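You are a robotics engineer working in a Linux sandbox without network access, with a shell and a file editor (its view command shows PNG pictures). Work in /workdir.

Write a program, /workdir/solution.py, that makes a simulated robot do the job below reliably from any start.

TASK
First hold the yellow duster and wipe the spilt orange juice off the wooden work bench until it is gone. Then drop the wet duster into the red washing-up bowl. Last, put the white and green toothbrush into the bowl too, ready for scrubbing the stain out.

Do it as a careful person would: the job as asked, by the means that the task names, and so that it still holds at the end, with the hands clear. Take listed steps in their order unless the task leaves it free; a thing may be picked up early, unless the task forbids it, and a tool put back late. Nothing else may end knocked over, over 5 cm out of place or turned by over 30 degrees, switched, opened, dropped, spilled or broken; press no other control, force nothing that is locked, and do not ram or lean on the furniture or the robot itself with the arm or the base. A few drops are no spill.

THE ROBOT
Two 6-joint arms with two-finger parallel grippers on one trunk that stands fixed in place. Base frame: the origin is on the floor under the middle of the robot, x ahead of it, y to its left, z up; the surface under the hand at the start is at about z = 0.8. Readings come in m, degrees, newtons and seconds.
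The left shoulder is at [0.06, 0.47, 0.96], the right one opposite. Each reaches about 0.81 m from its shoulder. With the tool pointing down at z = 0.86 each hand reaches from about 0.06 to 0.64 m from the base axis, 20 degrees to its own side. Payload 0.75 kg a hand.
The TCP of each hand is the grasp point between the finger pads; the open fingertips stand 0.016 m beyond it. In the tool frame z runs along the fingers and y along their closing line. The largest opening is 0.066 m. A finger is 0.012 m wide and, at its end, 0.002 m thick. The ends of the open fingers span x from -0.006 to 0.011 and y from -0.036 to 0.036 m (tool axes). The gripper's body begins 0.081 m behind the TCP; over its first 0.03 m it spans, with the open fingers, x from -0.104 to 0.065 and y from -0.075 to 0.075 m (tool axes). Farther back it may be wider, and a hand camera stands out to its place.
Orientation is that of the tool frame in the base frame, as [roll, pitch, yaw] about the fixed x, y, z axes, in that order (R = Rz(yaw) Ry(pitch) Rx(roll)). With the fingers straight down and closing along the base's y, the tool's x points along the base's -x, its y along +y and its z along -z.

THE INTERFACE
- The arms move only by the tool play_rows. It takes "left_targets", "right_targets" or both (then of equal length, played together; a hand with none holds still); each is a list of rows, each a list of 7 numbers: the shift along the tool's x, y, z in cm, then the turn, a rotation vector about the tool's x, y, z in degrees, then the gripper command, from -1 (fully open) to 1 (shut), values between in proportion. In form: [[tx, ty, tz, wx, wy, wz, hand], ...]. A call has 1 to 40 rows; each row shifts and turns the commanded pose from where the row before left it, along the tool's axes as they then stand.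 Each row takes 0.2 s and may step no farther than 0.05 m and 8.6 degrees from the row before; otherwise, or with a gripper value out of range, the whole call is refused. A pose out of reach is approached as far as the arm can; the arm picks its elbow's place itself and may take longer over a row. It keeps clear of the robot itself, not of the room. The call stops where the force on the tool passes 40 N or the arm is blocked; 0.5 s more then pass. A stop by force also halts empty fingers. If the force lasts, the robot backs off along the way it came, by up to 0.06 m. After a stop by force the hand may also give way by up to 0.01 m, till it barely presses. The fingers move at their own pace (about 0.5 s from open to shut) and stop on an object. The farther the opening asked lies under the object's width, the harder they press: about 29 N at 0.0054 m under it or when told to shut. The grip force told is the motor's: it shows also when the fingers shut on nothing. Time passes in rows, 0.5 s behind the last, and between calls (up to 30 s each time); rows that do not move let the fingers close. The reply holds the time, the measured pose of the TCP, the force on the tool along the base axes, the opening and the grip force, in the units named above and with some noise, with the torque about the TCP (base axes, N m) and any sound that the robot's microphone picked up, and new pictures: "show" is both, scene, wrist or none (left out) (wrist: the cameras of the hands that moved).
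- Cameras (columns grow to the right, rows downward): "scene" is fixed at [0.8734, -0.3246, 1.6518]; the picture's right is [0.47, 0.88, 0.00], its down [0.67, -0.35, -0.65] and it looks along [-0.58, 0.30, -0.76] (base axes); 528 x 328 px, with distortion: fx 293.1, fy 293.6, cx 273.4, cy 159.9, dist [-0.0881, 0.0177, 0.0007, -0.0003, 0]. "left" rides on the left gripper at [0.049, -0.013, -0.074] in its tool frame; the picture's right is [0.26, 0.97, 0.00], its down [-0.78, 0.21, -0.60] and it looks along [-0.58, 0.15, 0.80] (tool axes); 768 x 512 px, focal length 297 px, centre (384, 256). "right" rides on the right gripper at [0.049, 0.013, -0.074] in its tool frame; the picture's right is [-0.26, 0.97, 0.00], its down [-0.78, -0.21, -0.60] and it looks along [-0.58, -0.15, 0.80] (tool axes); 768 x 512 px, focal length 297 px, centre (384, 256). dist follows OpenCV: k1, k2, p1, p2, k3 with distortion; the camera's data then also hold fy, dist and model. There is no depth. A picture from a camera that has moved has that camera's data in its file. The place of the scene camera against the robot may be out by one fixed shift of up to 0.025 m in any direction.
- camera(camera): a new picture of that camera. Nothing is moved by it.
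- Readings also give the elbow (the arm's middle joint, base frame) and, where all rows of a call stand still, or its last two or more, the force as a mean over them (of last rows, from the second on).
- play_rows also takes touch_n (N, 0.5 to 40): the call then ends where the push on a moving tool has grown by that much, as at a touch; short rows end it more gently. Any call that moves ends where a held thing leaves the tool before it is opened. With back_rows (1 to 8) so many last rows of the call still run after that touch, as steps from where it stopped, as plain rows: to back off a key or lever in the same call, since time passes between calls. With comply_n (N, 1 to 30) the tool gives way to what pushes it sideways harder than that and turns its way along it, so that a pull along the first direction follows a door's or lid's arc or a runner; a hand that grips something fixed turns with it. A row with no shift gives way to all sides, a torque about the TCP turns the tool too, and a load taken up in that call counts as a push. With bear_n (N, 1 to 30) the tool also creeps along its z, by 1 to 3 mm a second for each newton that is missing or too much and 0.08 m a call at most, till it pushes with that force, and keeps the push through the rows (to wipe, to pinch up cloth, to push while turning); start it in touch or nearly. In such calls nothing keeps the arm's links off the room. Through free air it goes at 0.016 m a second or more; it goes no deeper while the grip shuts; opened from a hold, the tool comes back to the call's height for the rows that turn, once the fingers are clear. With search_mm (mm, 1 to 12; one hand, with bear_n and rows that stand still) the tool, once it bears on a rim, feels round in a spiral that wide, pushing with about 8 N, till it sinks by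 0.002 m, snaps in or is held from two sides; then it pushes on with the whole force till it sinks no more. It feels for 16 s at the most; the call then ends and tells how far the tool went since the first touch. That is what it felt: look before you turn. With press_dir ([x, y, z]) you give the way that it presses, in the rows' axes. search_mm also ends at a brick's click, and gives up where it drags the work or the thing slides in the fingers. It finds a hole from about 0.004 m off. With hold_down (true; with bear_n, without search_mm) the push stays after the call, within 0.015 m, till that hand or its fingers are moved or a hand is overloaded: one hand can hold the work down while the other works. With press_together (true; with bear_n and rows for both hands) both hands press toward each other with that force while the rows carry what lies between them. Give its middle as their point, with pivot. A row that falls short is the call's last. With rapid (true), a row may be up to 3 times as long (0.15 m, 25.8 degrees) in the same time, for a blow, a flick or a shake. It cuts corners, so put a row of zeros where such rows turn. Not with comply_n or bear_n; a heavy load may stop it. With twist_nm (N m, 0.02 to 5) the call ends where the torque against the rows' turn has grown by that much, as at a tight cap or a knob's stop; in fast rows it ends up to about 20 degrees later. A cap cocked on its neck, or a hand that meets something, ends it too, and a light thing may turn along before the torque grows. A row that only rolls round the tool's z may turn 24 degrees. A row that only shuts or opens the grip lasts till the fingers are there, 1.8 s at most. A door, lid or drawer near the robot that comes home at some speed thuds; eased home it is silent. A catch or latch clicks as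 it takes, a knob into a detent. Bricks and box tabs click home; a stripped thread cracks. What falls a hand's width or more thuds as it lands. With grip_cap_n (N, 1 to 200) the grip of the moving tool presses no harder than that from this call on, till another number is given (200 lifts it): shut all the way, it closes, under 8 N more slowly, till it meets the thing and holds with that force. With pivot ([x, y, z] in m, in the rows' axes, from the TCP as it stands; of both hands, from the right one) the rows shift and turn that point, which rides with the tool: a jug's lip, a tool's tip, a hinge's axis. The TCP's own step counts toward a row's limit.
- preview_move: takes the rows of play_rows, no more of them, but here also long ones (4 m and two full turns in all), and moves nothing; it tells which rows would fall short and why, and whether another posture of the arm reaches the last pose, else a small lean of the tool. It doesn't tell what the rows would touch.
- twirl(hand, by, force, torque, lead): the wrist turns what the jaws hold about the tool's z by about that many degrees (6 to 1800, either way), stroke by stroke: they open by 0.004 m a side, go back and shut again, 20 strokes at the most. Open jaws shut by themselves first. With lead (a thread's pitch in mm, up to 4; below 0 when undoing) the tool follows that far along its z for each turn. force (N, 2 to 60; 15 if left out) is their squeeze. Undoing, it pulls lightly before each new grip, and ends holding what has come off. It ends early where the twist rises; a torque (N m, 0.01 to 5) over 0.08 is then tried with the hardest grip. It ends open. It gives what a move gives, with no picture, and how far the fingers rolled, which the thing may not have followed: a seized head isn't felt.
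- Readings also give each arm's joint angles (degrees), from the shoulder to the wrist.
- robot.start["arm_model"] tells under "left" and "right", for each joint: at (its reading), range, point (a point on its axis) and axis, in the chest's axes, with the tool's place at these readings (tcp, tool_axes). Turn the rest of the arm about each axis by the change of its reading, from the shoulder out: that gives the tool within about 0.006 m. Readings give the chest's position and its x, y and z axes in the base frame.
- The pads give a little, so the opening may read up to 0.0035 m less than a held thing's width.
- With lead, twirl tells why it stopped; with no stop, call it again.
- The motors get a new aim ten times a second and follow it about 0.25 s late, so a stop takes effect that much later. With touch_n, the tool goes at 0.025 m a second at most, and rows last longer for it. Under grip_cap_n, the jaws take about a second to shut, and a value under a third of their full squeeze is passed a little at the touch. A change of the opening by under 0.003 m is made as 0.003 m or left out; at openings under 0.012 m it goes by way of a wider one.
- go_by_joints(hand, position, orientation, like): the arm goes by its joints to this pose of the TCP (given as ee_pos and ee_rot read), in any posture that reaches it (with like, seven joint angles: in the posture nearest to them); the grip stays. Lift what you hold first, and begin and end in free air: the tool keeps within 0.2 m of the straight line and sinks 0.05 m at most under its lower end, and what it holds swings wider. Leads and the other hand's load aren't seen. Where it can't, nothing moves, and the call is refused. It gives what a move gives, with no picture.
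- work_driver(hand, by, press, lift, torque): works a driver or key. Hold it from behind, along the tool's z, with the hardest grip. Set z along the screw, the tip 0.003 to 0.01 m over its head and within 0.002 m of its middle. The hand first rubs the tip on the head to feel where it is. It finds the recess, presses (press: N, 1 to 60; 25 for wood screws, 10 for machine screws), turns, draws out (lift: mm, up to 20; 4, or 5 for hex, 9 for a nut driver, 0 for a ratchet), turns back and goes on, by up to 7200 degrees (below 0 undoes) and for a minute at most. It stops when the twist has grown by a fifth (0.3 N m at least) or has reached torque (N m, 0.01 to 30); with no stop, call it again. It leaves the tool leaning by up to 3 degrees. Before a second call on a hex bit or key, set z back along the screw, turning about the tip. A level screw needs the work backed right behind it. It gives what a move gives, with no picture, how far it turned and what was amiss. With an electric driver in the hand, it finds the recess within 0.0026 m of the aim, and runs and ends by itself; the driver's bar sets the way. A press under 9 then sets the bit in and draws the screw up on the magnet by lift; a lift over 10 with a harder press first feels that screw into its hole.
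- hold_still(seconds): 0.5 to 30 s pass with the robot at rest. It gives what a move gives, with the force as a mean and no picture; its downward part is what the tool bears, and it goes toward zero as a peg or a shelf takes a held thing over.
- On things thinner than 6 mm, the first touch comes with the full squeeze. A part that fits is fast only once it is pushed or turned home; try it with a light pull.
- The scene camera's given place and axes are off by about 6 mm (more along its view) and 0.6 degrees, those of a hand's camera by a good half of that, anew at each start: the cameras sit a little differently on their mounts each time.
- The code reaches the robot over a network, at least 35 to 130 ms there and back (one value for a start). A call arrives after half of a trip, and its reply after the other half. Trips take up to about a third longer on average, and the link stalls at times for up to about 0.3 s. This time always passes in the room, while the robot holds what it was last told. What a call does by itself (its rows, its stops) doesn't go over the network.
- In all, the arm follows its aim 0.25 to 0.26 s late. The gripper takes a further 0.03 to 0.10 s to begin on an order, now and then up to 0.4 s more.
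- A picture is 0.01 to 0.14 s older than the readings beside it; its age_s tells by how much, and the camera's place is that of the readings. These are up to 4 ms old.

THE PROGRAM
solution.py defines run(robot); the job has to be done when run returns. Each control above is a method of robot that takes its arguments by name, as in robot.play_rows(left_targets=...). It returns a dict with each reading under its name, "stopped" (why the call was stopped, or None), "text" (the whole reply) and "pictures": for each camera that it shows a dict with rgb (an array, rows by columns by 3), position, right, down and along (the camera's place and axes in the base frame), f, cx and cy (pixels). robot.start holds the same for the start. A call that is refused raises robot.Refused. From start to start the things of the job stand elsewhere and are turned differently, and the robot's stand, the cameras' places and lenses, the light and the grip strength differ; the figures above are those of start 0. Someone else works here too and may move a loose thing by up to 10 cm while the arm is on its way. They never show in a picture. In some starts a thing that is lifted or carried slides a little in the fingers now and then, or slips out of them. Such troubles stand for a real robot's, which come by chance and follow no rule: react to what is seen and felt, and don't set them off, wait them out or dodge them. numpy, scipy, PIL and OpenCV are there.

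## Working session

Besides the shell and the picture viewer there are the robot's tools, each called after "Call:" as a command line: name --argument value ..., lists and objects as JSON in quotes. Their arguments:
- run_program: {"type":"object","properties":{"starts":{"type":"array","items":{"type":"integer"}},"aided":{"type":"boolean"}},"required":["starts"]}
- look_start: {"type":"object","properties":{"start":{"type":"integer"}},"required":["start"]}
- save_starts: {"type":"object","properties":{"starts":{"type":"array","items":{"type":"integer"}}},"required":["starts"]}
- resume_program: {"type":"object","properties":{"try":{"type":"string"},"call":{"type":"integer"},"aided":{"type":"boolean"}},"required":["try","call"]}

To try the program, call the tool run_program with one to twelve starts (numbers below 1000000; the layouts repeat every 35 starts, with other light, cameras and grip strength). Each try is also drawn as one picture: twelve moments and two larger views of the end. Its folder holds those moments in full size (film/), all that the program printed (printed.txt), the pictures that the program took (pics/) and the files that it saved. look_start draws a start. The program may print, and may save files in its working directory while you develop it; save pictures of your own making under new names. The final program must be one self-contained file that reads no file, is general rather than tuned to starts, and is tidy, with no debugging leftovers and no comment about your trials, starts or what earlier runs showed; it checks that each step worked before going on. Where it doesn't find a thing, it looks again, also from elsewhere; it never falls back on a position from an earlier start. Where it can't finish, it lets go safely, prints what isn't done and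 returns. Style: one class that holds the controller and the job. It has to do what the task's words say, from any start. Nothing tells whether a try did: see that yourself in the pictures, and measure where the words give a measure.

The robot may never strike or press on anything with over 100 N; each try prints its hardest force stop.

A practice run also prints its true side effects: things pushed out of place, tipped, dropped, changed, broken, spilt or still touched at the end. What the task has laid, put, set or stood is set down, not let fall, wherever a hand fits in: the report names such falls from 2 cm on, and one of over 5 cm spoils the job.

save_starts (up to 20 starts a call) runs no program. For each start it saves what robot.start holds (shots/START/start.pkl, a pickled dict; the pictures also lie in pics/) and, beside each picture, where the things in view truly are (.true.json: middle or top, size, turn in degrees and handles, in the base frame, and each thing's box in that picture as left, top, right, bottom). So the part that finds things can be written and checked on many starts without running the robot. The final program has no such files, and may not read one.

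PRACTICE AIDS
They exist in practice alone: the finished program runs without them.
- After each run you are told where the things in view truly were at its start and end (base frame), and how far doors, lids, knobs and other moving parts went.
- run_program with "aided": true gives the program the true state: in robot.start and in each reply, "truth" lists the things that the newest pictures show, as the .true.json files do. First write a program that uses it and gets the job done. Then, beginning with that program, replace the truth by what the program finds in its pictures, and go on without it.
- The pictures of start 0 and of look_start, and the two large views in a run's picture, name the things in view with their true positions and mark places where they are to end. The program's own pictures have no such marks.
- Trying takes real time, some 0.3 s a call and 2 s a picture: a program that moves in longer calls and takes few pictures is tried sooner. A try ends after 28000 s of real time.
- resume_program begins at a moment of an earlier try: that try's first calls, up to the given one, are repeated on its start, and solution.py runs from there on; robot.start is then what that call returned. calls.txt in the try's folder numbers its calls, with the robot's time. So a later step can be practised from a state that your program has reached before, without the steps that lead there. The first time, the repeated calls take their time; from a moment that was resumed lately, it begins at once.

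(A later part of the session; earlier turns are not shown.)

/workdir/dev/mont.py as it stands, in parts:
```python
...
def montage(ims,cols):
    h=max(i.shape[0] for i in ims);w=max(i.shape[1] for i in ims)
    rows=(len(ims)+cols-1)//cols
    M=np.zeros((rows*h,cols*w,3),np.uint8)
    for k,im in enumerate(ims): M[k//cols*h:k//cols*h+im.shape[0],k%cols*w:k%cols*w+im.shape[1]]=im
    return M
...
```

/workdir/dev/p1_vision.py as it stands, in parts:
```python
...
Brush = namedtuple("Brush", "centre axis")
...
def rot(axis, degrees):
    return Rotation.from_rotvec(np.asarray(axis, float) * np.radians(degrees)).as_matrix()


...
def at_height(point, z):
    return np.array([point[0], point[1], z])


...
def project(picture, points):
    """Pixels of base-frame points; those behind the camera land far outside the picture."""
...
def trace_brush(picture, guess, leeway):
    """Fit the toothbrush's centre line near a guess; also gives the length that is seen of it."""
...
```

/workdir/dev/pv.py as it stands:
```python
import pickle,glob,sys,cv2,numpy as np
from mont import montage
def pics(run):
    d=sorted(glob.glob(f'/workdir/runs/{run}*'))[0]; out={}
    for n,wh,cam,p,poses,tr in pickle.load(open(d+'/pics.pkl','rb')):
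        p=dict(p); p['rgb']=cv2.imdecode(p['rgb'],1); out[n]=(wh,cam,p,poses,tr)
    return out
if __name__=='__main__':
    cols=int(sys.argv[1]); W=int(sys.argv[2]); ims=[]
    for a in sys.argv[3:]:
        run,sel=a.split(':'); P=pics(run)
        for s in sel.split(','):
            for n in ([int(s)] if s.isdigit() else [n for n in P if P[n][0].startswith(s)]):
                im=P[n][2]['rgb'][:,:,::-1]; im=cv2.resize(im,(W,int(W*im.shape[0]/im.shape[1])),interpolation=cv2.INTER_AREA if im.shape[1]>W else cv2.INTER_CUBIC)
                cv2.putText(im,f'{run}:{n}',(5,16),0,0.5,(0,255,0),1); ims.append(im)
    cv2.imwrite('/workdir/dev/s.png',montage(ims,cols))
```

```bash
cd /workdir/dev; sed -n 1,330p p3_job.py
```

```text
# ----------------------------------------------------------------- the job

class Setback(Exception):
    """A step went wrong; a new attempt may put it right."""


class Job:
    """Drives both arms and carries out the three steps of the job."""

    HAND = hand_points()
    ATTEMPTS = 6
    EASY = 2.0      # the cost up to which a pose counts as well within reach and clear of the bowl

    def __init__(self, robot):
        self.robot, self.reading = robot, robot.start
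        self.aim = {hand: self.pose(hand) for hand in SHOULDER}
        self.adrift = set()                     # hands whose commanded pose is only estimated
        self.opening = dict.fromkeys(SHOULDER, FULL_OPENING)
        self.hand = None                        # the hand that works on the bench
        self.has_duster = False
        self.grasp = {}                         # how a hand holds the toothbrush
        self.scene_shift = np.zeros(3)
        self.bowl = self.spill = self.duster = self.brush = None

    # readings

    def pose(self, hand):
        axes = Rotation.from_euler("xyz", self.reading[hand + "_ee_rot"], degrees=True).as_matrix()
        return Pose(np.array(self.reading[hand + "_ee_pos"]), axes)

    def look(self, camera):
        picture = dict(self.robot.camera(camera=camera)["pictures"][camera])
        if camera == "scene":
            picture["position"] = picture["position"] + self.scene_shift
        return picture

    def grips_brush(self, hand):
        return 0.002 < self.reading[hand + "_width"] < 0.022

    def sees_cloth_in_fingers(self):
        pose = self.pose(self.hand)
        tips = grid(drawn_back(pose, -0.022).position, (0.012, 0.015), 0.002, *pose.axes.T[:2])
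        return share(self.look(self.hand), tips, is_yellow) > 0.2

    def check_duster(self):
        if not self.sees_cloth_in_fingers():
            self.has_duster = False
            raise Setback("the duster is not in the fingers")

    # moves

    def play(self, hand, poses, bear=None):
        """Lead the commanded pose through poses, a row each; False if the move was cut short."""
        command = 1 - 2 * self.opening[hand] / FULL_OPENING
        for first in range(0, len(poses), 40):
            way = [self.aim[hand], *poses[first:first + 40]]
            rows = [[*(100 * (b.position - a.position) @ a.axes), *turn_between(a, b), command]
                    for a, b in zip(way, way[1:])]
            call = {hand + "_targets": np.array(rows).tolist()}
            if bear:
                call.update(bear_n=bear, press_dir=(-Z @ way[0].axes).tolist())
            self.reading = self.robot.play_rows(**call)
            here = self.pose(hand).position
            cut_short = self.reading["stopped"] or "out of reach" in self.reading["text"]
            self.aim[hand] = way[-1]
            if cut_short:
                fine = [pose for a, b in zip(way, way[1:]) for pose in straight(a, b, 0.005)]
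                self.aim[hand] = min(fine, key=lambda pose: np.linalg.norm(pose.position - here))
                self.adrift.add(hand)
            if bear:
                self.aim[hand] = Pose(at_height(self.aim[hand].position, here[2] - 0.008), self.aim[hand].axes)
            if hand in self.grasp and not self.grips_brush(hand):
                del self.grasp[hand]
                raise Setback("the toothbrush has slipped out")
            if cut_short:
                return False
        return True

    def glide(self, hand, goal, step=0.03):
        """Go in a straight line; a stop may be mere friction, so try once more, slowly."""
        if not any(self.play(hand, straight(self.aim[hand], goal, size)) for size in (step, step / 2)):
            raise Setback(f"the {hand} arm was stopped")

    def travel(self, hand, goal):
        """Go by the joints to a pose in free air."""
        for _ in range(3):
            if self.play(hand, self.route(hand, goal)):
                break
            if self.has_duster and hand == self.hand:
                self.check_duster()
        else:
            raise Setback(f"the {hand} arm was stopped")
        if hand in self.adrift:
            self.anchor(hand)

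    def anchor(self, hand):
        """Set the commanded pose anew after a stop has left it uncertain."""
        aim = self.aim[hand]
        angles = Rotation.from_matrix(aim.axes).as_euler("xyz", degrees=True)
        with suppress(self.robot.Refused):
            self.reading = self.robot.go_by_joints(hand=hand, position=aim.position.tolist(),
                                                   orientation=angles.tolist(),
                                                   like=list(self.reading[hand + "_joint angles"]))
            self.adrift.discard(hand)

    def settle(self, hand, goal, tolerance, axes=(1, 1, 1)):
        """Make up for the soft joints until the readings agree with the goal along these axes."""
        for _ in range(3):
            here, aim = self.pose(hand), self.aim[hand]
            error = (goal.position - here.position) * axes
            if np.linalg.norm(error) < tolerance:
                break
            self.glide(hand, Pose(aim.position + error, goal.axes @ here.axes.T @ aim.axes))

    def nudge(self, hand, shift, step=0.03):
        self.glide(hand, shifted(self.aim[hand], shift), step)

    def back_off(self, hand, distance):
        self.glide(hand, drawn_back(self.aim[hand], distance))

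    def grip(self, hand, opening, rows=1, bear=None):
        self.opening[hand] = opening
        self.play(hand, [self.aim[hand]] * rows, bear)

    def touch_down(self, hand):
        """Lower the fingertips the last millimetres, until they stop following."""
        self.play(hand, [self.aim[hand]] * 5, bear=3)
        for _ in range(12):
            height = self.pose(hand).position[2]
            self.nudge(hand, -0.003 * Z)
            if height - self.pose(hand).position[2] < 0.0012:
                break

    def park(self, hand):
        self.travel(hand, Pose(SHOULDER[hand] + [0.24, 0.0, 0.15], tool_axes(0, 10)))

    # planning

    def points(self, pose, grasp):
        local = np.vstack([self.HAND, brush_points(grasp)]) if grasp else self.HAND
        return pose.position + local @ pose.axes.T

    def cost(self, hand, poses, grasp=None):
        """The cost of the worst of these poses: strain, and nearness to the bowl and the bench."""
        worst = max(strain(hand, pose) for pose in poses)
        if worst == np.inf:
            return worst
        points = [self.points(pose, grasp) for pose in poses]
        body = min(cloud[:len(self.HAND)][self.HAND[:, 2] < -0.08, 2].min() for cloud in points) - BENCH_Z
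        room = off_bowl(self.bowl, np.vstack(points))
        if room < 0.005 or body < 0.014:
            return np.inf
        return worst + 6 * ramp(room, 0.045, 0.005) ** 2 + 2 * ramp(body, 0.035, 0.014) ** 2

    def route(self, hand, goal):
        """Rows along a straight line in joint space, arched as far as the bowl and the bench need."""
        def room(pose):
            points = self.points(pose, self.grasp.get(hand))
            height = points[:, 2].min() - BENCH_Z
            if self.has_duster and hand == self.hand:
                cloth = grid(pose.position - DUSTER_HANG * Z, (0.04, 0.04), 0.02).reshape(-1, 3)
                points = np.vstack([points, cloth])
            return min(height, off_bowl(self.bowl, points)) if self.bowl else height

        start, end = joints_at(hand, self.aim[hand]), joints_at(hand, goal)
        needed = min(0.05, room(self.aim[hand]), room(goal)) - 0.004
        best, most = None, -np.inf
        for arch in range(0, 36, 4):
            parts = np.linspace(0, 1, int(np.abs(end - start).max() / 7 + arch / 2) + 3)[1:-1]
            way = [pose_at(hand, start + part * (end - start) - arch * np.sin(np.pi * part) ** 0.7 * np.eye(6)[1])
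                   for part in parts]
            least = min(map(room, way))
            if least > most:
                best, most = way, least
            if least >= needed:
                break
        way = [self.aim[hand], *best, goal]
        return [pose for a, b in zip(way, way[1:]) for pose in straight(a, b, 0.045)]

    def leanings(self, point):
        """Priced ways to hold the working hand over a point, upright ones cheapest."""
        outward = azimuth(point - SHOULDER[self.hand])
        return [((turn / 70) ** 2 + (pitch / 35) ** 2 + (roll / 20) ** 2, tool_axes(outward + turn, pitch, roll))
                for turn, pitch, roll in product(range(-60, 61, 15), range(0, 49, 6), range(-20, 21, 10))]

    # finding things

    def overviews(self, hand):
        """Fresh pictures of the bench: the scene camera's, then a hand's from several places."""
        yield self.look("scene")
        outward = azimuth(self.bowl.centre - SHOULDER[hand])
        for turn, radius, pitch in ((-20, 0.42, 15), (-30, 0.5, 30), (0, 0.52, 35), (-10, 0.33, 0), (25, 0.42, 15)):
            place = SHOULDER[hand] + radius * rot(Z, outward + turn) @ X
            self.travel(hand, Pose(at_height(place, 1.12), tool_axes(outward + turn, pitch)))
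            yield self.look(hand)
        self.park(hand)
        yield self.look("scene")

    def anywhere(self, finder, picture):
        return finder(picture, np.array([0.52, self.bowl.centre[1], BENCH_Z]), (0.38, 0.56))

    def confirm(self, finder, guess, distances):
        """Look at a thing from closer and closer, until it lies where it is expected."""
        found = None
        for distance in distances + distances[-1:]:
            point = guess.centre
            views = [(price, Pose(point - distance * axes @ SIGHT, axes)) for price, axes in self.leanings(point)]
            view = cheapest(views, lambda pose: self.cost(self.hand, [pose]))
            if view is None:
                break
            self.travel(self.hand, view)
            guess = found = finder(self.look(self.hand), point, (0.19, 0.17))
            if not found or (distance == distances[-1] and np.linalg.norm(found.centre - point) < 0.04):
                break
        return found

    def locate(self, finder, distances, pictures=()):
        """Find a thing on the bench in any overview, and confirm it with the hand's camera."""
        for picture in chain(pictures, self.overviews(self.hand)):
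            guess = self.anywhere(finder, picture)
            found = guess and self.confirm(finder, guess, distances)
            if found:
                return found
        return None

    def refit_bowl(self):
        self.bowl = find_bowl(self.look("scene"), self.bowl) or self.bowl

    def choose_hand(self):
        """Find the bowl, and take for the bench work the hand that is nearer to the duster."""
        pictures = [self.robot.start["pictures"][camera] for camera in ("scene", *SHOULDER)]
        self.bowl = find_bowl(pictures[0])
        if not self.bowl:
            for hand in SHOULDER:
                self.park(hand)
            self.bowl = next(filter(None, map(find_bowl, [self.look("scene"), *pictures[1:]])), None)
        if not self.bowl:
            raise Setback("the bowl is nowhere to be seen")
        for picture in chain(pictures, *map(self.overviews, SHOULDER)):
            duster = self.anywhere(find_duster, picture)
            if duster:
                self.hand = min(SHOULDER, key=lambda hand: np.linalg.norm(duster.centre - SHOULDER[hand]))
                return
        raise Setback("the duster is nowhere to be seen")

    def survey(self):
        """Find the spill and the toothbrush, and by them the error of the scene camera's place."""
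        self.choose_hand()
        self.park(OTHER[self.hand])
        self.refit_bowl()
        scene, wrist = self.look("scene"), self.robot.start["pictures"][self.hand]
        self.brush = self.locate(find_brush, (0.19, 0.14), [wrist, scene])
        self.spill = self.locate(find_spill, (0.2, 0.13), [wrist, scene])
        if not self.spill:
            raise Setback("the juice is nowhere to be seen")
        shifts = []
        for finder, near in ((find_spill, self.spill), (find_brush, self.brush)):
            far = near and finder(scene, near.centre, (0.19, 0.17))
            if far and np.linalg.norm(near.centre - far.centre) < 0.045:
                shifts.append(near.centre - far.centre)
        if shifts:
            shift = np.mean(shifts, axis=0)
            self.scene_shift = self.scene_shift + shift
            self.bowl = Bowl(self.bowl.centre + shift, self.bowl.yaw)

    # the duster

    def pinch(self, options):
        """Pinch up the duster in the cheapest of these priced poses."""
        hand = self.hand
        pose = cheapest(options, lambda pose: self.cost(hand, [pose, drawn_back(pose, 0.06)]))
        if pose is None:
            raise Setback("the duster lies out of reach")
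        self.travel(hand, drawn_back(pose, 0.1))
        self.glide(hand, shifted(pose, 0.005 * Z))
        self.grip(hand, FULL_OPENING, rows=6, bear=3)
        self.grip(hand, 0.0, rows=2, bear=3)
        self.has_duster = True
        self.back_off(hand, 0.06)
        for rise in (0.15, 0.1, 0.05):
            raised = shifted(self.aim[hand], rise * Z)
            if self.cost(hand, [raised]) < np.inf:
                self.glide(hand, raised)
                break
        self.check_duster()

    def take_duster(self):
        duster = self.locate(find_duster, (0.15,))
        if not duster:
            raise Setback("the duster is nowhere to be seen")
        self.duster = self.duster or duster
        spots = [spot for spot in grid(duster.centre, (0.06, 0.06), 0.02).reshape(-1, 3)
                 if np.linalg.norm(duster.points - spot, axis=1).min() < 0.003]
        leanings = self.leanings(duster.centre)
        self.pinch([(price + (np.linalg.norm(spot - duster.centre) / 0.025) ** 2,
                     tips_at(at_height(spot, BENCH_Z + 0.005), axes)) for spot in spots for price, axes in leanings])

    def strokes(self, patch, side, shorten):
        """The corners of a zigzag over a patch, along the bench; they keep off the toothbrush."""
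        low, high = patch.points.min(0), patch.points.max(0)
        middle = at_height((low + high) / 2, BENCH_Z + 0.005)
        length, width = np.maximum((high - low)[:2] / 2, 0.025)
        corners = []
        for number, lane in enumerate((0, 0, 1, 1, 0, -1, -1)):
            reach = (length + 0.014 - shorten if number % 2 else -length - 0.022) * X + 0.65 * width * side * lane * Y
            ends = [middle + part * reach for part in np.linspace(1, 0.4, 13)]
            corners.append(next((end for end in ends if not self.brush or off_brush(self.brush, end) > 0.035), ends[-1]))
        return corners

    def wipe(self, patch, side):
        """Lay the duster down short of the patch and rub it to and fro, pressing lightly."""
        hand = self.hand
        leanings = self.leanings(patch.centre)
        options = []
        for shorten in (0.0, 0.012, 0.024):
            corners = self.strokes(patch, side, shorten)
            corners.insert(0, corners[0] + [-0.05, 0.0, 0.16])
            options += [(price + shorten / 0.008, [tips_at(corner, axes) for corner in corners])
                        for price, axes in leanings]
        plan = cheapest(options, lambda poses: self.cost(hand, poses))
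        if plan is None:
            raise Setback("the juice lies out of reach")
        above, landing, *corners = plan
        self.travel(hand, above)
        self.check_duster()
        self.glide(hand, landing)
        self.grip(hand, 0.0, rows=3, bear=3)
        done = 0
```

```bash
cd /workdir/dev; sed -n 331,800p p3_job.py
```

```text
        for corner in corners:
            level = Pose(at_height(corner.position, self.aim[hand].position[2]), corner.axes)
            self.play(hand, straight(self.aim[hand], level, 0.015), bear=3)
            done += np.linalg.norm((self.pose(hand).position - corner.position)[:2]) < 0.035
        self.glide(hand, shifted(landing, 0.03 * Z))
        self.glide(hand, above)
        self.check_duster()
        if done < len(corners) - 1:
            raise Setback("the strokes fell short")

    def juice_left(self):
        """Look past the hanging duster at the place of the spill; None if it is clean."""
        hand, centre = self.hand, self.spill.centre
        heading = -90 * np.sign(SHOULDER[hand][1])
        for back in (0.16, 0.21):
            point = at_height(centre - back * X, 0.99)
            views = [(pitch / 10, Pose(point, tool_axes(heading, pitch))) for pitch in (0, 5, 10, 15, 20)]
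            view = cheapest(views, lambda pose: self.cost(hand, [pose]))
            if view is None:
                continue
            self.travel(hand, view)
            for camera in (hand, "scene"):
                picture = self.look(camera)
                rest = find_spill(picture, centre, (0.16, 0.09), 0.00015 if camera == hand else 0.0005)
                if rest and np.linalg.norm(rest.centre - centre) < 0.08:
                    return rest
                if share(picture, grid(centre, (0.055, 0.055), 0.002), lambda rgb: wood_of(rgb)[0]) > 0.85:
                    return None
        raise Setback("the place of the spill can't be seen")

    def wipe_up_juice(self):
        if not self.spill:
            self.survey()
        if not self.has_duster:
            self.take_duster()
        self.brush = self.anywhere(find_brush, self.look("scene")) or self.brush
        for side in (1, -1):
            self.wipe(self.spill, side)
        for side in (1, -1, 1):
            rest = self.juice_left()
            if not rest:
                return
            self.wipe(rest, side)
        if self.juice_left():
            raise Setback("juice is left on the bench")

    def release_over_bowl(self):
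        hand = self.hand
        self.refit_bowl()
        outward = azimuth(self.bowl.centre - SHOULDER[hand])
        options = [((short / 0.035) ** 2 + (pitch / 70) ** 2 + 8 * (z - 1),
                    tips_at(at_height(self.bowl.centre - short * rot(Z, outward) @ X, z), tool_axes(outward, pitch)))
                   for short, pitch, z in product(np.arange(0, 0.1, 0.01), range(0, 86, 5), np.arange(1.0, 1.15, 0.02))]
        pose = cheapest(options, lambda pose: self.cost(hand, [pose]))
        if pose is None:
            raise Setback("the bowl lies out of reach")
        self.travel(hand, pose)
        self.grip(hand, 0.0, rows=3)
        self.check_duster()
        self.has_duster = False
        self.grip(hand, FULL_OPENING, rows=4)
        if self.sees_cloth_in_fingers():
            self.grip(hand, 0.0)
            self.has_duster = True
            raise Setback("the duster clings to the fingers")

    def duster_is_in_bowl(self):
        """Look for the duster in the bowl; if it hangs over the rim, take it up from there."""
        hand = self.hand
        point = at_height(self.spill.centre - 0.12 * X - 0.1 * np.sign(self.bowl.centre - self.spill.centre) * Y, 1.08)
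        self.travel(hand, Pose(point, tool_axes(azimuth(point - SHOULDER[hand]), 25)))
        for picture in self.overviews(hand):
            inside, on_rim = duster_in_bowl(picture, self.bowl)
            if len(on_rim) > 40:
                spot = on_rim[np.linalg.norm(on_rim - on_rim.mean(0), axis=1).argmin()]
                across = azimuth([np.diff(beyond_wall(self.bowl, [spot, spot + 0.01 * axis]))[0] for axis in (X, Y)])
                self.pinch([(pitch / 20, tips_at(spot + 0.005 * Z, tool_axes(across + turn, pitch)))
                            for turn, pitch in product((0, 180), range(0, 51, 10))])
                return False
            if inside or self.anywhere(find_duster, picture):
                return inside
        return False

    def drop_duster(self):
        if self.has_duster:
            self.release_over_bowl()
        if not self.duster_is_in_bowl():
            if not self.has_duster:
                self.take_duster()
            raise Setback("the duster has missed the bowl")

    # the toothbrush

    def plan_grasp(self, brush, offsets, rolls, skews):
        options = [(((pitch - 15) / 20) ** 2 + (roll / 10) ** 2 + (skew / 14) ** 2 + 30 * offset,
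                    (Brush(brush.centre, end * brush.axis), Grasp(offset, pitch, roll, skew)))
                   for end, offset, pitch, roll, skew in product((1, -1), offsets, range(0, 41, 5), rolls, skews)]
        return cheapest(options, lambda option: self.cost(
            self.hand, [drawn_back(grasping(*option), distance) for distance in (0.0, 0.09)]))

    def retrace(self, brush, grasp, leeway):
        """Shift and turn the toothbrush's known line onto what the hand's camera shows."""
        traced = trace_brush(self.look(self.hand), brush, leeway)
        if traced:
            seen, length = traced
            along = (brush.centre - seen.centre) @ seen.axis
            within = abs(along) + length / 2 < BRUSH_LENGTH / 2 + 0.045
            if within and abs(along - grasp.offset) < length / 2 and length > 0.08:
                return Brush(seen.centre + along * seen.axis, seen.axis)
        raise Setback("the toothbrush is no longer where it was seen")

    def pick(self, brush, grasp):
        """Bring the fingers down round the toothbrush by sight, and shut them."""
        hand = self.hand
        self.travel(hand, drawn_back(grasping(brush, grasp), 0.09))
        brush = self.retrace(brush, grasp, 0.03)
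        self.opening[hand] = 0.056 if abs(grasp.skew) > 20 else 0.044
        self.glide(hand, drawn_back(grasping(brush, grasp), 0.04))
        brush = self.retrace(brush, grasp, 0.015)
        pose = grasping(brush, grasp)
        low = shifted(pose, (0.008 + self.opening[hand] / 2 * np.sin(np.radians(abs(grasp.roll)))) * Z)
        self.settle(hand, drawn_back(pose, 0.035), 0.005)
        self.nudge(hand, low.position - self.pose(hand).position, 0.012)
        self.settle(hand, low, 0.003, axes=(1, 1, 0))
        self.touch_down(hand)
        if abs(grasp.roll) > 5:
            self.grip(hand, 0.026)
            self.touch_down(hand)
        self.grip(hand, 0.0, rows=2)
        if not self.grips_brush(hand):
            raise Setback("the fingers have missed the toothbrush")
        self.grasp[hand] = grasp._replace(skew=0)

    def plan_laying(self, hand, spot, headings, rolls, hover, limit=np.inf):
        """The best pose to lay the held toothbrush level near a spot."""
        grasp = self.grasp.get(hand, Grasp(0.0, 15, 0, 0))
        options = [((roll / 25) ** 2 + (np.linalg.norm(point - spot) / 0.05) ** 2,
                    grasping(Brush(point, rot(Z, heading) @ X), grasp._replace(roll=roll)))
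                   for point, heading, roll in product(grid(spot, (0.04, 0.04), 0.02).reshape(-1, 3), headings, rolls)]
        return cheapest(options, lambda pose: self.cost(
            hand, [drawn_back(pose, distance) for distance in np.linspace(0, hover, 4)], grasp), limit)

    def plan_into_bowl(self, hand, limit=np.inf):
        floor = at_height(self.bowl.centre, BRUSH_Z + BOWL_FLOOR)
        return self.plan_laying(hand, floor, range(0, 360, 20), (-15, 0, 15), 0.17, limit)

    def lay(self, hand, pose):
        """Lower the held thing until it rests, and only then let go of it."""
        self.glide(hand, shifted(pose, 0.004 * Z), 0.02)
        self.touch_down(hand)
        self.grasp.pop(hand, None)
        self.grip(hand, 0.04, rows=2)

    def draw_nearer(self):
        """Slide an awkwardly held toothbrush to the wiped place, pointing away from the shoulder."""
        hand = self.hand
        spot = at_height(self.spill.centre - 0.03 * X, BRUSH_Z)
        outward = azimuth(spot - SHOULDER[hand])
        pose = self.plan_laying(hand, spot, outward + np.array([-15, 0, 15]), [self.grasp[hand].roll], 0.08)
        if pose is None:
            raise Setback("there is no place to slide the toothbrush to")
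        self.nudge(hand, 0.025 * Z)
        self.glide(hand, shifted(pose, 0.022 * Z), 0.012)
        self.lay(hand, pose)
        self.back_off(hand, 0.08)
        self.grip(hand, FULL_OPENING)

    def take_brush(self):
        """Pick the toothbrush off the bench; False if it isn't there."""
        offsets = (0.0,) if self.plan_into_bowl(self.hand, self.EASY) else (0.03, 0.04)
        for _ in range(3):
            brush = self.locate(find_brush, (0.16,))
            if not brush:
                return False
            firm = self.plan_grasp(brush, offsets, range(-10, 11, 5), (-8, 0, 8))
            plan = firm or self.plan_grasp(brush, (0.04, 0.06), range(-20, 21, 10), range(-40, 41, 10))
            if plan is None:
                break
            self.pick(*plan)
            if firm:
                self.back_off(self.hand, 0.1)
                return True
            self.draw_nearer()
        raise Setback("the toothbrush lies out of reach")

    def plan_handover(self, giver, taker, catch):
        """Poses for both hands on the level toothbrush, low over the bench beside the bowl."""
        side, held = np.sign(SHOULDER[taker][1]), self.grasp[giver]
        nearest = min(self.duster.centre[0], self.bowl.centre[0] - 0.1)
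        options = []
        for ahead, across, z, heading, give, take in product((0.14, 0.1, 0.06, 0.03), (0.0, 0.025, 0.05, 0.075),
                                                             (1.0, 1.02, 1.04), (0, 15, 30), (60, 70), (50, 60)):
            brush = Brush(np.array([nearest + ahead, self.spill.centre[1] + side * across, z]), rot(Z, side * heading) @ X)
            options.append((10 * (0.14 - ahead) + 15 * across + 15 * (z - 1),
                            (grasping(brush, held._replace(roll=side * give)),
                             grasping(Brush(brush.centre, -brush.axis), catch._replace(roll=side * take)))))
        return cheapest(options, lambda poses: (
            self.cost(giver, [poses[0], drawn_back(poses[0], 0.1)], held)
            + self.cost(taker, [drawn_back(poses[1], -0.015), drawn_back(poses[1], 0.1)])))

    def hand_over(self, giver):
        """Pass the toothbrush to the other hand; the giver lets go only once the taker grips it."""
        taker = OTHER[giver]
        catch = Grasp(0.06 - self.grasp[giver].offset, 15, 0, 0)
        plan = self.plan_handover(giver, taker, catch)
        if plan is None:
            raise Setback("the hands can't meet")
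        offer, meeting = plan
        self.travel(giver, offer)
        self.travel(taker, drawn_back(meeting, 0.1))
        for depth in (0.012, 0.028):
            here = self.pose(giver)
            turn = here.axes @ offer.axes.T
            goal = drawn_back(Pose(here.position + turn @ (meeting.position - offer.position), turn @ meeting.axes), -depth)
            self.glide(taker, drawn_back(goal, 0.055))
            self.settle(taker, drawn_back(goal, 0.055), 0.005)
            self.nudge(taker, goal.position - self.pose(taker).position, 0.012)
            self.settle(taker, goal, 0.005)
            self.grip(taker, 0.0, rows=2)
            if self.grips_brush(taker):
                self.grasp = {taker: catch}
                self.grip(giver, FULL_OPENING, rows=2)
                self.back_off(giver, 0.1)
                self.park(giver)
                return
            self.grip(taker, FULL_OPENING)
        raise Setback("the other hand has missed the toothbrush")

    def brush_is_in_bowl(self, hand):
        return any(brush_in_bowl(picture, self.bowl) for picture in chain([self.look(hand)], self.overviews(hand)))

    def put_brush_in_bowl(self):
        self.refit_bowl()
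        if not self.grasp and not self.take_brush():
            if self.brush_is_in_bowl(self.hand):
                return
            raise Setback("the toothbrush is nowhere to be seen")
        if self.hand in self.grasp and not self.plan_into_bowl(self.hand, 2 * self.EASY):
            self.hand_over(self.hand)
        hand, = self.grasp
        pose = self.plan_into_bowl(hand)
        if pose is None:
            raise Setback("the bowl's floor lies out of reach")
        self.travel(hand, drawn_back(pose, 0.17))
        self.lay(hand, pose)
        self.back_off(hand, 0.18)
        self.grip(hand, FULL_OPENING)
        if not self.brush_is_in_bowl(hand):
            raise Setback("the toothbrush doesn't show in the bowl")

    # the whole

    def holds(self, hand):
        return hand in self.grasp or (self.has_duster and hand == self.hand)

    def regroup(self):
        """After a setback: open empty hands and get both clear of the bench and of each other."""
        for hand in sorted(SHOULDER, key=self.holds):
            if not self.holds(hand):
                self.grip(hand, FULL_OPENING)
            height = self.pose(hand).position[2]
            apart = np.linalg.norm(self.pose(hand).position - self.pose(OTHER[hand]).position)
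            if height < 0.94 or apart < 0.15:
                self.back_off(hand, max(0.98 - height, 0.08))
            if self.hand == OTHER[hand] and not self.holds(hand):
                self.park(hand)

    def let_go(self):
        """Set down whatever is still held, on the bench or else in the bowl."""
        for hand in filter(self.holds, SHOULDER):
            spot = at_height(self.spill.centre - 0.05 * X, BRUSH_Z)
            pose = self.plan_laying(hand, spot, range(0, 360, 20), (-15, 0, 15), 0.17) or self.plan_into_bowl(hand)
            with suppress(Setback, self.robot.Refused):
                if pose:
                    self.travel(hand, drawn_back(pose, 0.17))
                    self.lay(hand, pose)
            self.grasp.pop(hand, None)
            self.grip(hand, FULL_OPENING)
        self.has_duster = False

    def attempt(self, step):
        for _ in range(self.ATTEMPTS):
            try:
                step()
                return True
            except (Setback, self.robot.Refused) as setback:
                print(f"Setback: {setback}")
            with suppress(Setback, self.robot.Refused):
                self.regroup()
        return False

    def run(self):
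        steps = [(self.wipe_up_juice, "wipe up the juice"),
                 (self.drop_duster, "drop the duster into the bowl"),
                 (self.put_brush_in_bowl, "put the toothbrush into the bowl")]
        while steps and self.attempt(steps[0][0]):
            print(f"Done: {steps.pop(0)[1]}")
        with suppress(Setback, self.robot.Refused):
            self.let_go()
            self.regroup()
        for _, name in steps:
            print(f"NOT done: {name}")


def run(robot):
    Job(robot).run()
```

```bash
cd /workdir/dev; cat mont.py; ls ../shots/7 ../shots/7/pics; python - <<'E'
import cv2,glob
from mont import montage
ims=[]
for s in (7,20,24,26,21,0,9,19,15):
    f=sorted(glob.glob(f'/workdir/shots/{s}/pics/*scene.png'))[0]
    im=cv2.imread(f); cv2.putText(im,str(s),(5,16),0,0.6,(0,255,0),2); ims.append(im)
cv2.imwrite('s.png',montage(ims,3))
E
```

```text
import pickle,numpy as np,cv2,sys,json
def load(i): return pickle.load(open(f'/workdir/shots/{i}/start.pkl','rb'))
def truth(i): return json.load(open(f'/workdir/shots/{i}/pics/000_scene.true.json'))['things']
def montage(ims,cols):
    h=max(i.shape[0] for i in ims);w=max(i.shape[1] for i in ims)
    rows=(len(ims)+cols-1)//cols
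    M=np.zeros((rows*h,cols*w,3),np.uint8)
    for k,im in enumerate(ims): M[k//cols*h:k//cols*h+im.shape[0],k%cols*w:k%cols*w+im.shape[1]]=im
    return M
if __name__=='__main__':
  for g in range(3):
    ims=[]
    for i in range(g*12,g*12+12):
        im=load(i)['pictures']['scene']['rgb'][:,:,::-1].copy()
        cv2.putText(im,str(i),(5,20),0,0.7,(0,255,0),2); ims.append(im)
    cv2.imwrite(f'dev/m{g}.png',montage(ims,3))
  for i in range(40):
    d=load(i);T=truth(i)
    s=f"{i} cam{d['pictures']['scene']['position'].round(2)} L{d['left_ee_pos']} R{d['right_ee_pos']}\n    "
    for t in T:
        if t['name']=='yellow duster': s+=f" D{t['centre']} top{t['top_z']} op{t['lies_open']}"
        elif t['name']=='washing up bowl': s+=f" B{t['centre']} {t['size']} y{t['yaw']}"
        elif t['name']=='old toothbrush': s+=f" T{t['centre']} y{t['yaw']}"
        else: s+=f" {t['name']}{t['centre'][:2]}"
    print(s)
../shots/7:
pics
start.pkl

../shots/7/pics:
000_left.json
000_left.png
000_left.true.json
000_right.json
000_right.png
000_right.true.json
000_scene.json
000_scene.png
000_scene.true.json
```

View /workdir/dev/s.png

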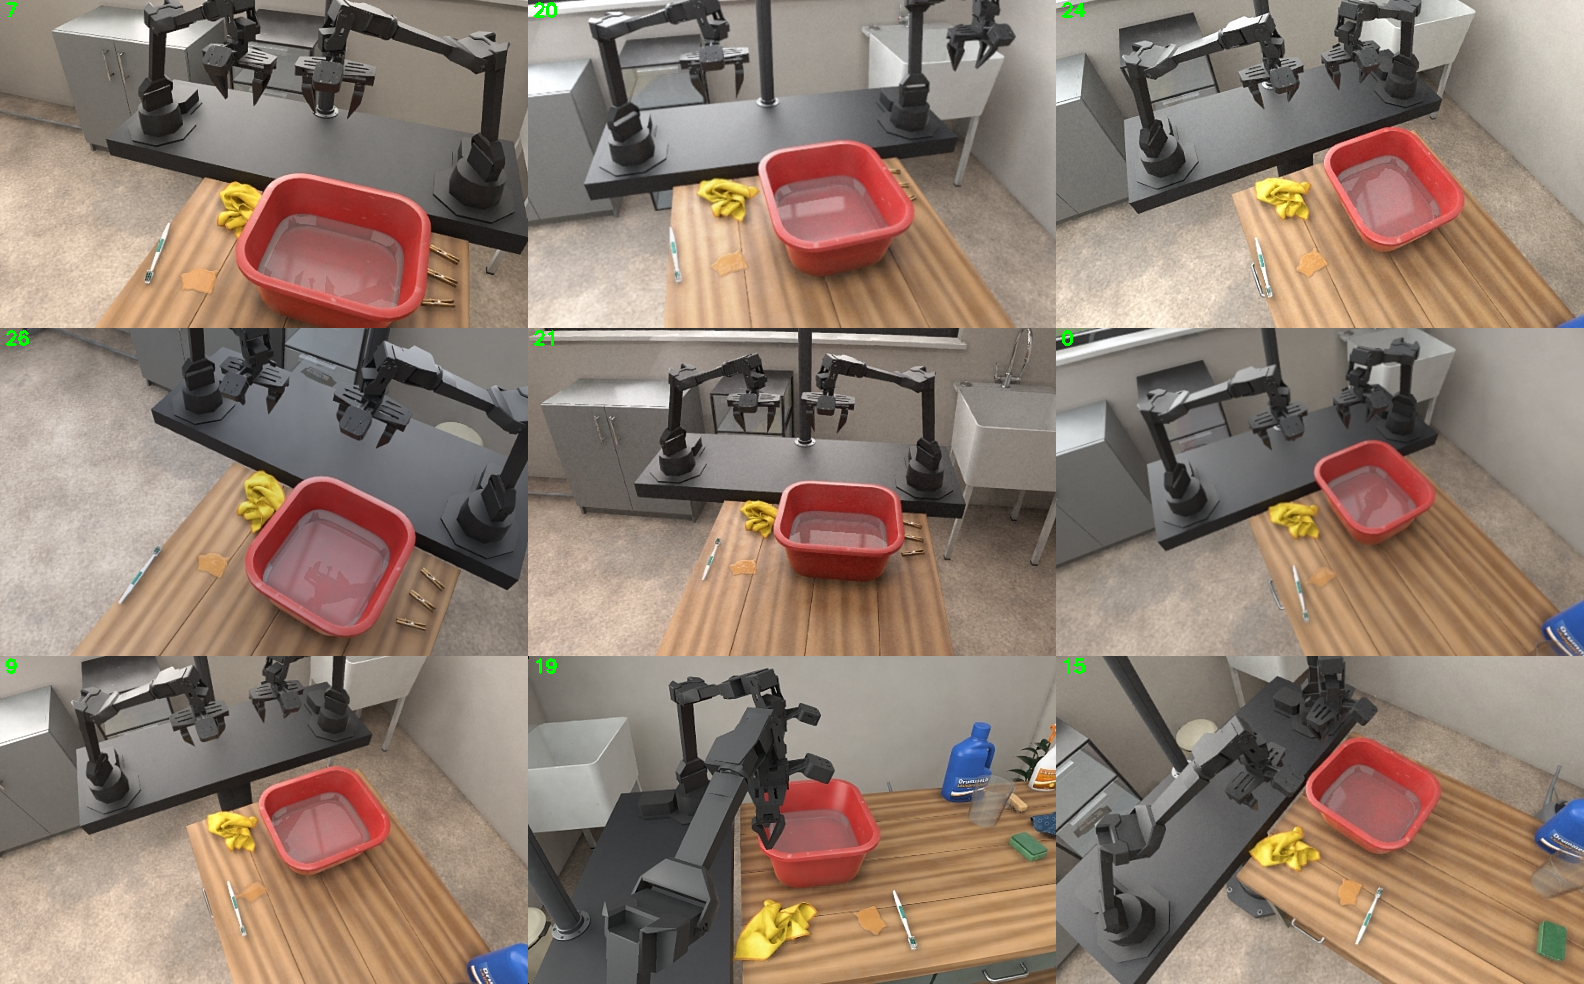

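```bash
cd /workdir/dev; for r in 007_start19 007_start22; do grep -n -A3 "duster_is_in_bowl" ../runs/$r/log.txt | grep -v "^--" | cut -c1-200 | head -40; done; python pv.py 4 400 007_start19:overviews,brush_is 007_start22:overviews,brush_is
```

```text
96:59 travel<duster_is_in_bowl<drop_duster R9 t84.5 [409,-137,1062] F[13,13,3] w65.7 q[44,8,83,0,65,0]
97:60 overviews<duster_is_in_bowl<drop_duster scene
98-      find_bowl -> None
99-      duster_in_bowl -> (False,(0, 3))
100-      find_duster -> None
101:61 travel<overviews<duster_is_in_bowl R4 t86.0 [371,-186,1098] F[1,1,-8] w65.7 q[42,3,80,0,83,0]
102:62 overviews<duster_is_in_bowl<drop_duster right
103-      find_bowl -> None
104-      duster_in_bowl -> (False,(0, 3))
105-      find_duster -> None
106:63 travel<overviews<duster_is_in_bowl R4 t87.4 [477,-206,1112] F[-14,-8,-7] w65.7 q[32,7,76,0,67,0]
107:64 overviews<duster_is_in_bowl<drop_duster right
108-      find_bowl -> None
109-      duster_in_bowl -> (True,(0, 3))
110-      cheapest -> Pose([ 0.477 -0.085  0.887],z[ 0.23  0.21 -0.95],h43)
92:57 travel<duster_is_in_bowl<drop_duster R14 t83.4 [457,-256,1063] F[14,9,4] w66.0 q[28,2,91,1,63,-1]
93:58 overviews<duster_is_in_bowl<drop_duster scene
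94-      find_bowl -> Bowl([0.568 0.121],2)
95-      duster_in_bowl -> (False,(0, 3))
96-      find_duster -> None
97:59 travel<overviews<duster_is_in_bowl R4 t84.8 [426,-269,1111] F[-14,-8,-10] w66.0 q[28,2,79,1,84,-1]
98:60 overviews<duster_is_in_bowl<drop_duster right
99-      find_bowl -> None
100-      duster_in_bowl -> (False,(20, 3))
101-      find_duster -> None
102:61 travel<overviews<duster_is_in_bowl R4 t86.3 [528,-308,1110] F[-16,-5,-8] w66.0 q[19,8,76,1,67,-1]
103:62 overviews<duster_is_in_bowl<drop_duster right
104-      find_bowl -> None
105-      duster_in_bowl -> (False,(0, 3))
106-      find_duster -> None
107:63 travel<overviews<duster_is_in_bowl R8 t88.7 [400,-80,1115] F[-4,-4,1] w66.0 q[49,9,75,1,61,0]
108:64 overviews<duster_is_in_bowl<drop_duster right
109-      find_bowl -> Bowl([0.582 0.116],11)
110-      duster_in_bowl -> (True,(0, 3))
111-      cheapest -> Pose([ 0.523 -0.188  0.893],z[ 0.18  0.11 -0.98],h31)
```

View /workdir/dev/s.png

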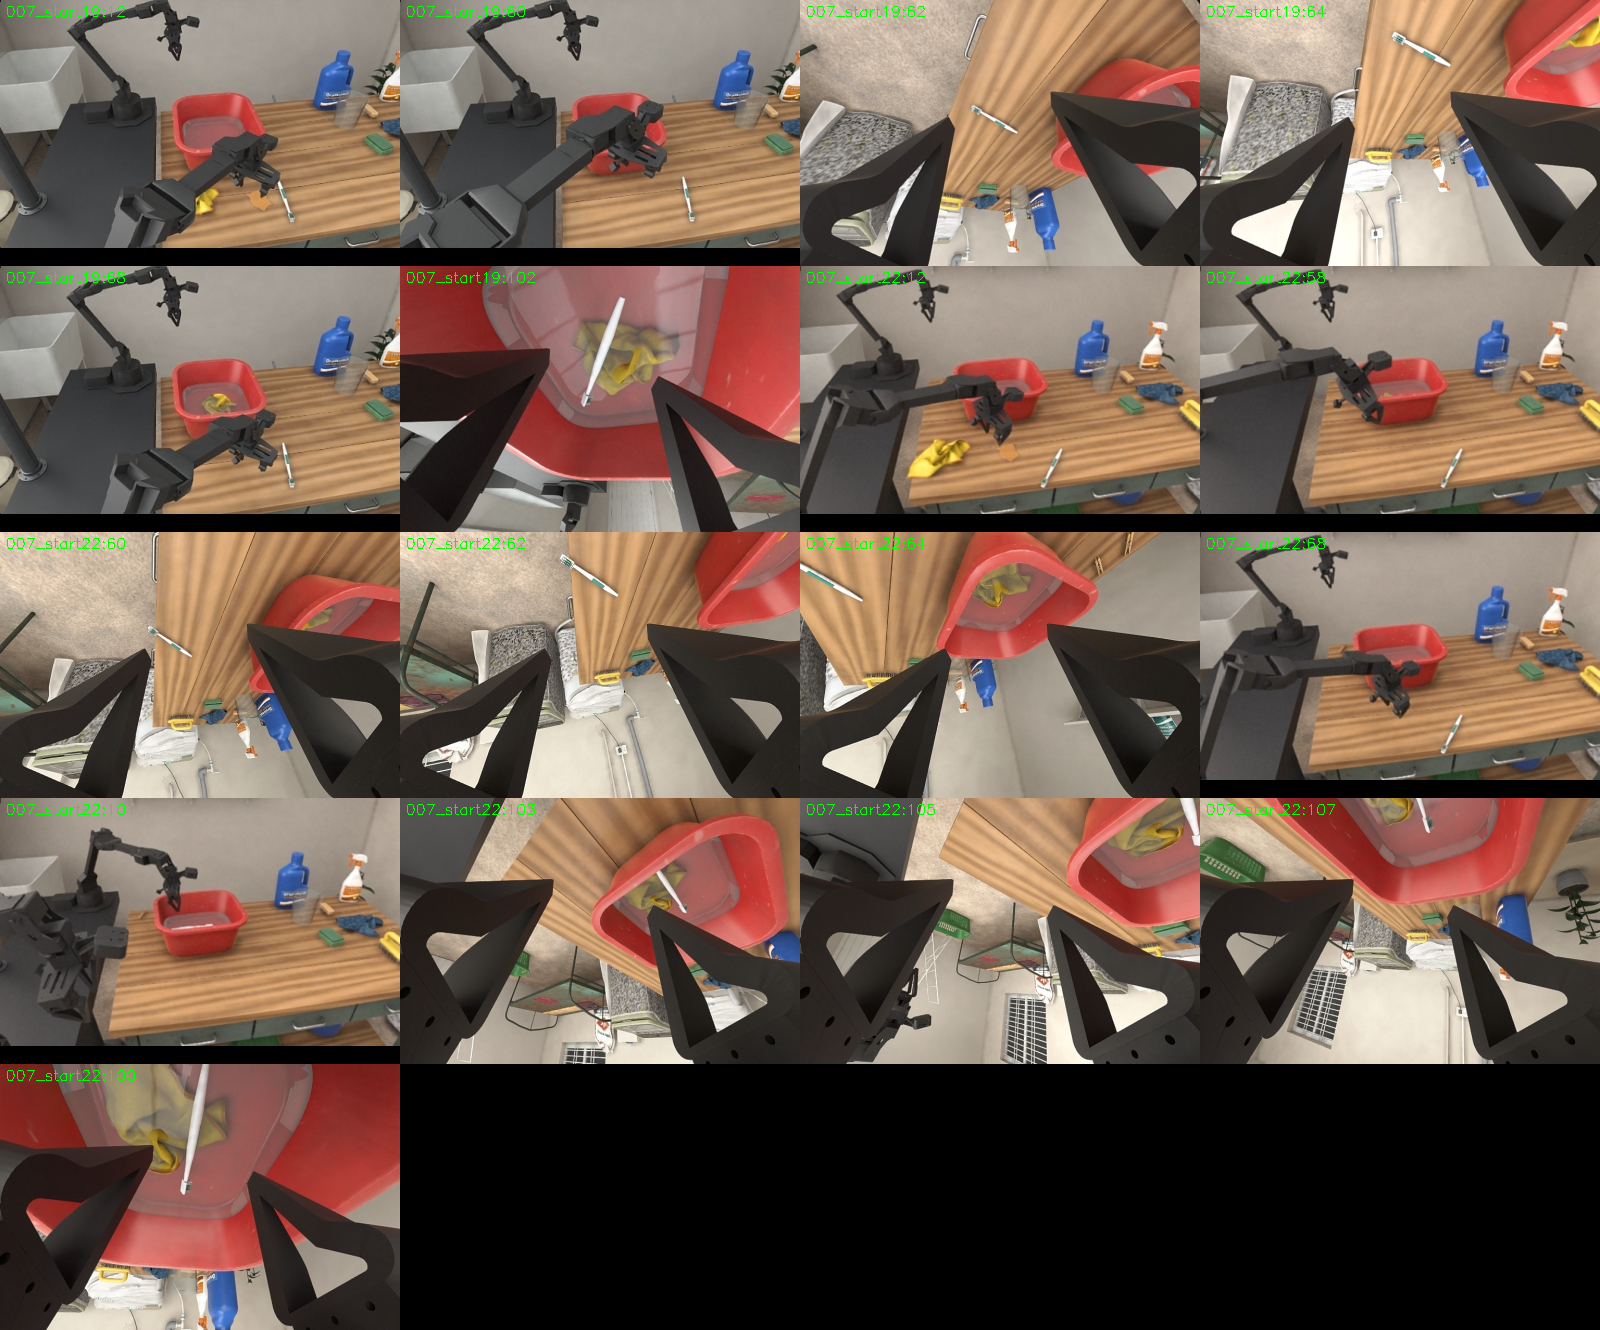

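```bash
cd /workdir/dev; cat > t1.py <<'E'
import pv,base as B,numpy as np,cv2
from mont import montage
ims=[]
for run in ['006_start9','007_start19','007_start6','007_start26','007_start22','007_start25','007_start13']:
    P=pv.pics(run)
    for n,(wh,cam,p,poses,tr) in P.items():
        if wh.startswith(('devpre<grip<pick','retrace')):
            pos,ax=poses[cam]; tip=pos+ax@B.PAD
            c,yaw=tr['old toothbrush']
            d=-ax[:,0]*[1,1,0]; a=B.rot(B.Z,yaw)@B.X; a*=np.sign(a@d)
            r=B.trace_brush(p,B.Brush(B.at_height(c,B.BRUSH_Z),a),0.03)
            if r:
                b,L=r; al=(b.centre-tip)@b.axis
                print(run,n,wh[:8],'h',round(tip[2]-.8,3),'ends',round(al-L/2,3),round(al+L/2,3),'L',round(L,3),'side',round(np.cross(b.axis,b.centre-tip)[2],3),'true c',round((np.array(c)-tip)@a,3))
            else: print(run,n,wh[:8],None)
            if wh.startswith('devpre') or run=='007_start26':
                im=p['rgb'][:,:,::-1].copy()
                if r:
                    u=B.project(p,[b.centre-L/2*b.axis,b.centre+L/2*b.axis]).astype(int); cv2.line(im,tuple(u[0]),tuple(u[1]),(255,0,0),1)
                    for q in u: cv2.circle(im,tuple(q),6,(0,0,255),2)
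                im=cv2.resize(im,(400,267),interpolation=cv2.INTER_AREA); cv2.putText(im,f'{run}:{n}',(5,16),0,0.5,(0,255,0),1); ims.append(im)
cv2.imwrite('s.png',montage(ims,4))
E
python t1.py
```

```text
006_start9 64 retrace< h 0.078 ends -0.022 0.185 L 0.207 side 0.007 true c 0.067
006_start9 66 retrace< h 0.03 ends -0.044 0.165 L 0.209 side 0.001 true c 0.047
007_start19 72 retrace< h 0.071 ends -0.011 0.195 L 0.206 side -0.019 true c 0.075
007_start19 74 retrace< h 0.03 ends -0.039 0.167 L 0.206 side -0.005 true c 0.049
007_start19 79 devpre<g h 0.016 ends -0.063 0.14 L 0.203 side 0.003 true c 0.022
007_start6 67 retrace< h 0.074 ends 0.011 0.162 L 0.151 side -0.024 true c 0.113
007_start6 69 retrace< h 0.029 ends -0.009 0.124 L 0.133 side -0.016 true c 0.091
007_start6 78 devpre<g h 0.004 ends -0.032 0.024 L 0.056 side 0.003 true c 0.067
007_start6 93 retrace< h 0.09 ends -0.025 0.154 L 0.179 side 0.007 true c 0.065
007_start6 95 retrace< h 0.04 ends -0.04 0.139 L 0.179 side 0.006 true c 0.051
007_start6 101 devpre<g h 0.007 ends -0.055 0.119 L 0.174 side 0.001 true c 0.029
007_start26 67 retrace< h 0.084 ends -0.024 0.155 L 0.179 side 0.004 true c 0.062
007_start26 69 retrace< h 0.037 ends -0.043 0.084 L 0.127 side 0.019 true c -0.013
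007_start26 79 retrace< h 0.073 ends -0.033 0.146 L 0.179 side -0.001 true c 0.052
007_start26 81 retrace< h 0.045 ends -0.049 0.131 L 0.18 side -0.001 true c 0.037
007_start26 87 devpre<g h 0.006 ends -0.057 0.116 L 0.173 side -0.002 true c 0.021
007_start22 72 retrace< h 0.078 ends -0.013 0.152 L 0.165 side -0.005 true c 0.083
007_start22 74 retrace< h 0.03 ends -0.03 0.132 L 0.162 side -0.005 true c 0.062
007_start22 79 devpre<g h 0.005 ends -0.054 0.104 L 0.158 side -0.0 true c 0.038
007_start25 85 retrace< h 0.089 ends -0.046 0.111 L 0.157 side 0.014 true c 0.009
007_start25 87 retrace< h 0.047 ends -0.048 0.111 L 0.159 side 0.004 true c 0.004
007_start25 96 devpre<g h 0.008 ends -0.054 0.108 L 0.162 side -0.003 true c -0.004
007_start13 66 retrace< h 0.069 ends -0.016 0.166 L 0.182 side -0.003 true c 0.074
007_start13 68 retrace< h 0.028 ends -0.038 0.148 L 0.186 side 0.0 true c 0.05
007_start13 73 devpre<g h 0.008 ends -0.064 0.124 L 0.188 side -0.001 true c 0.02
```

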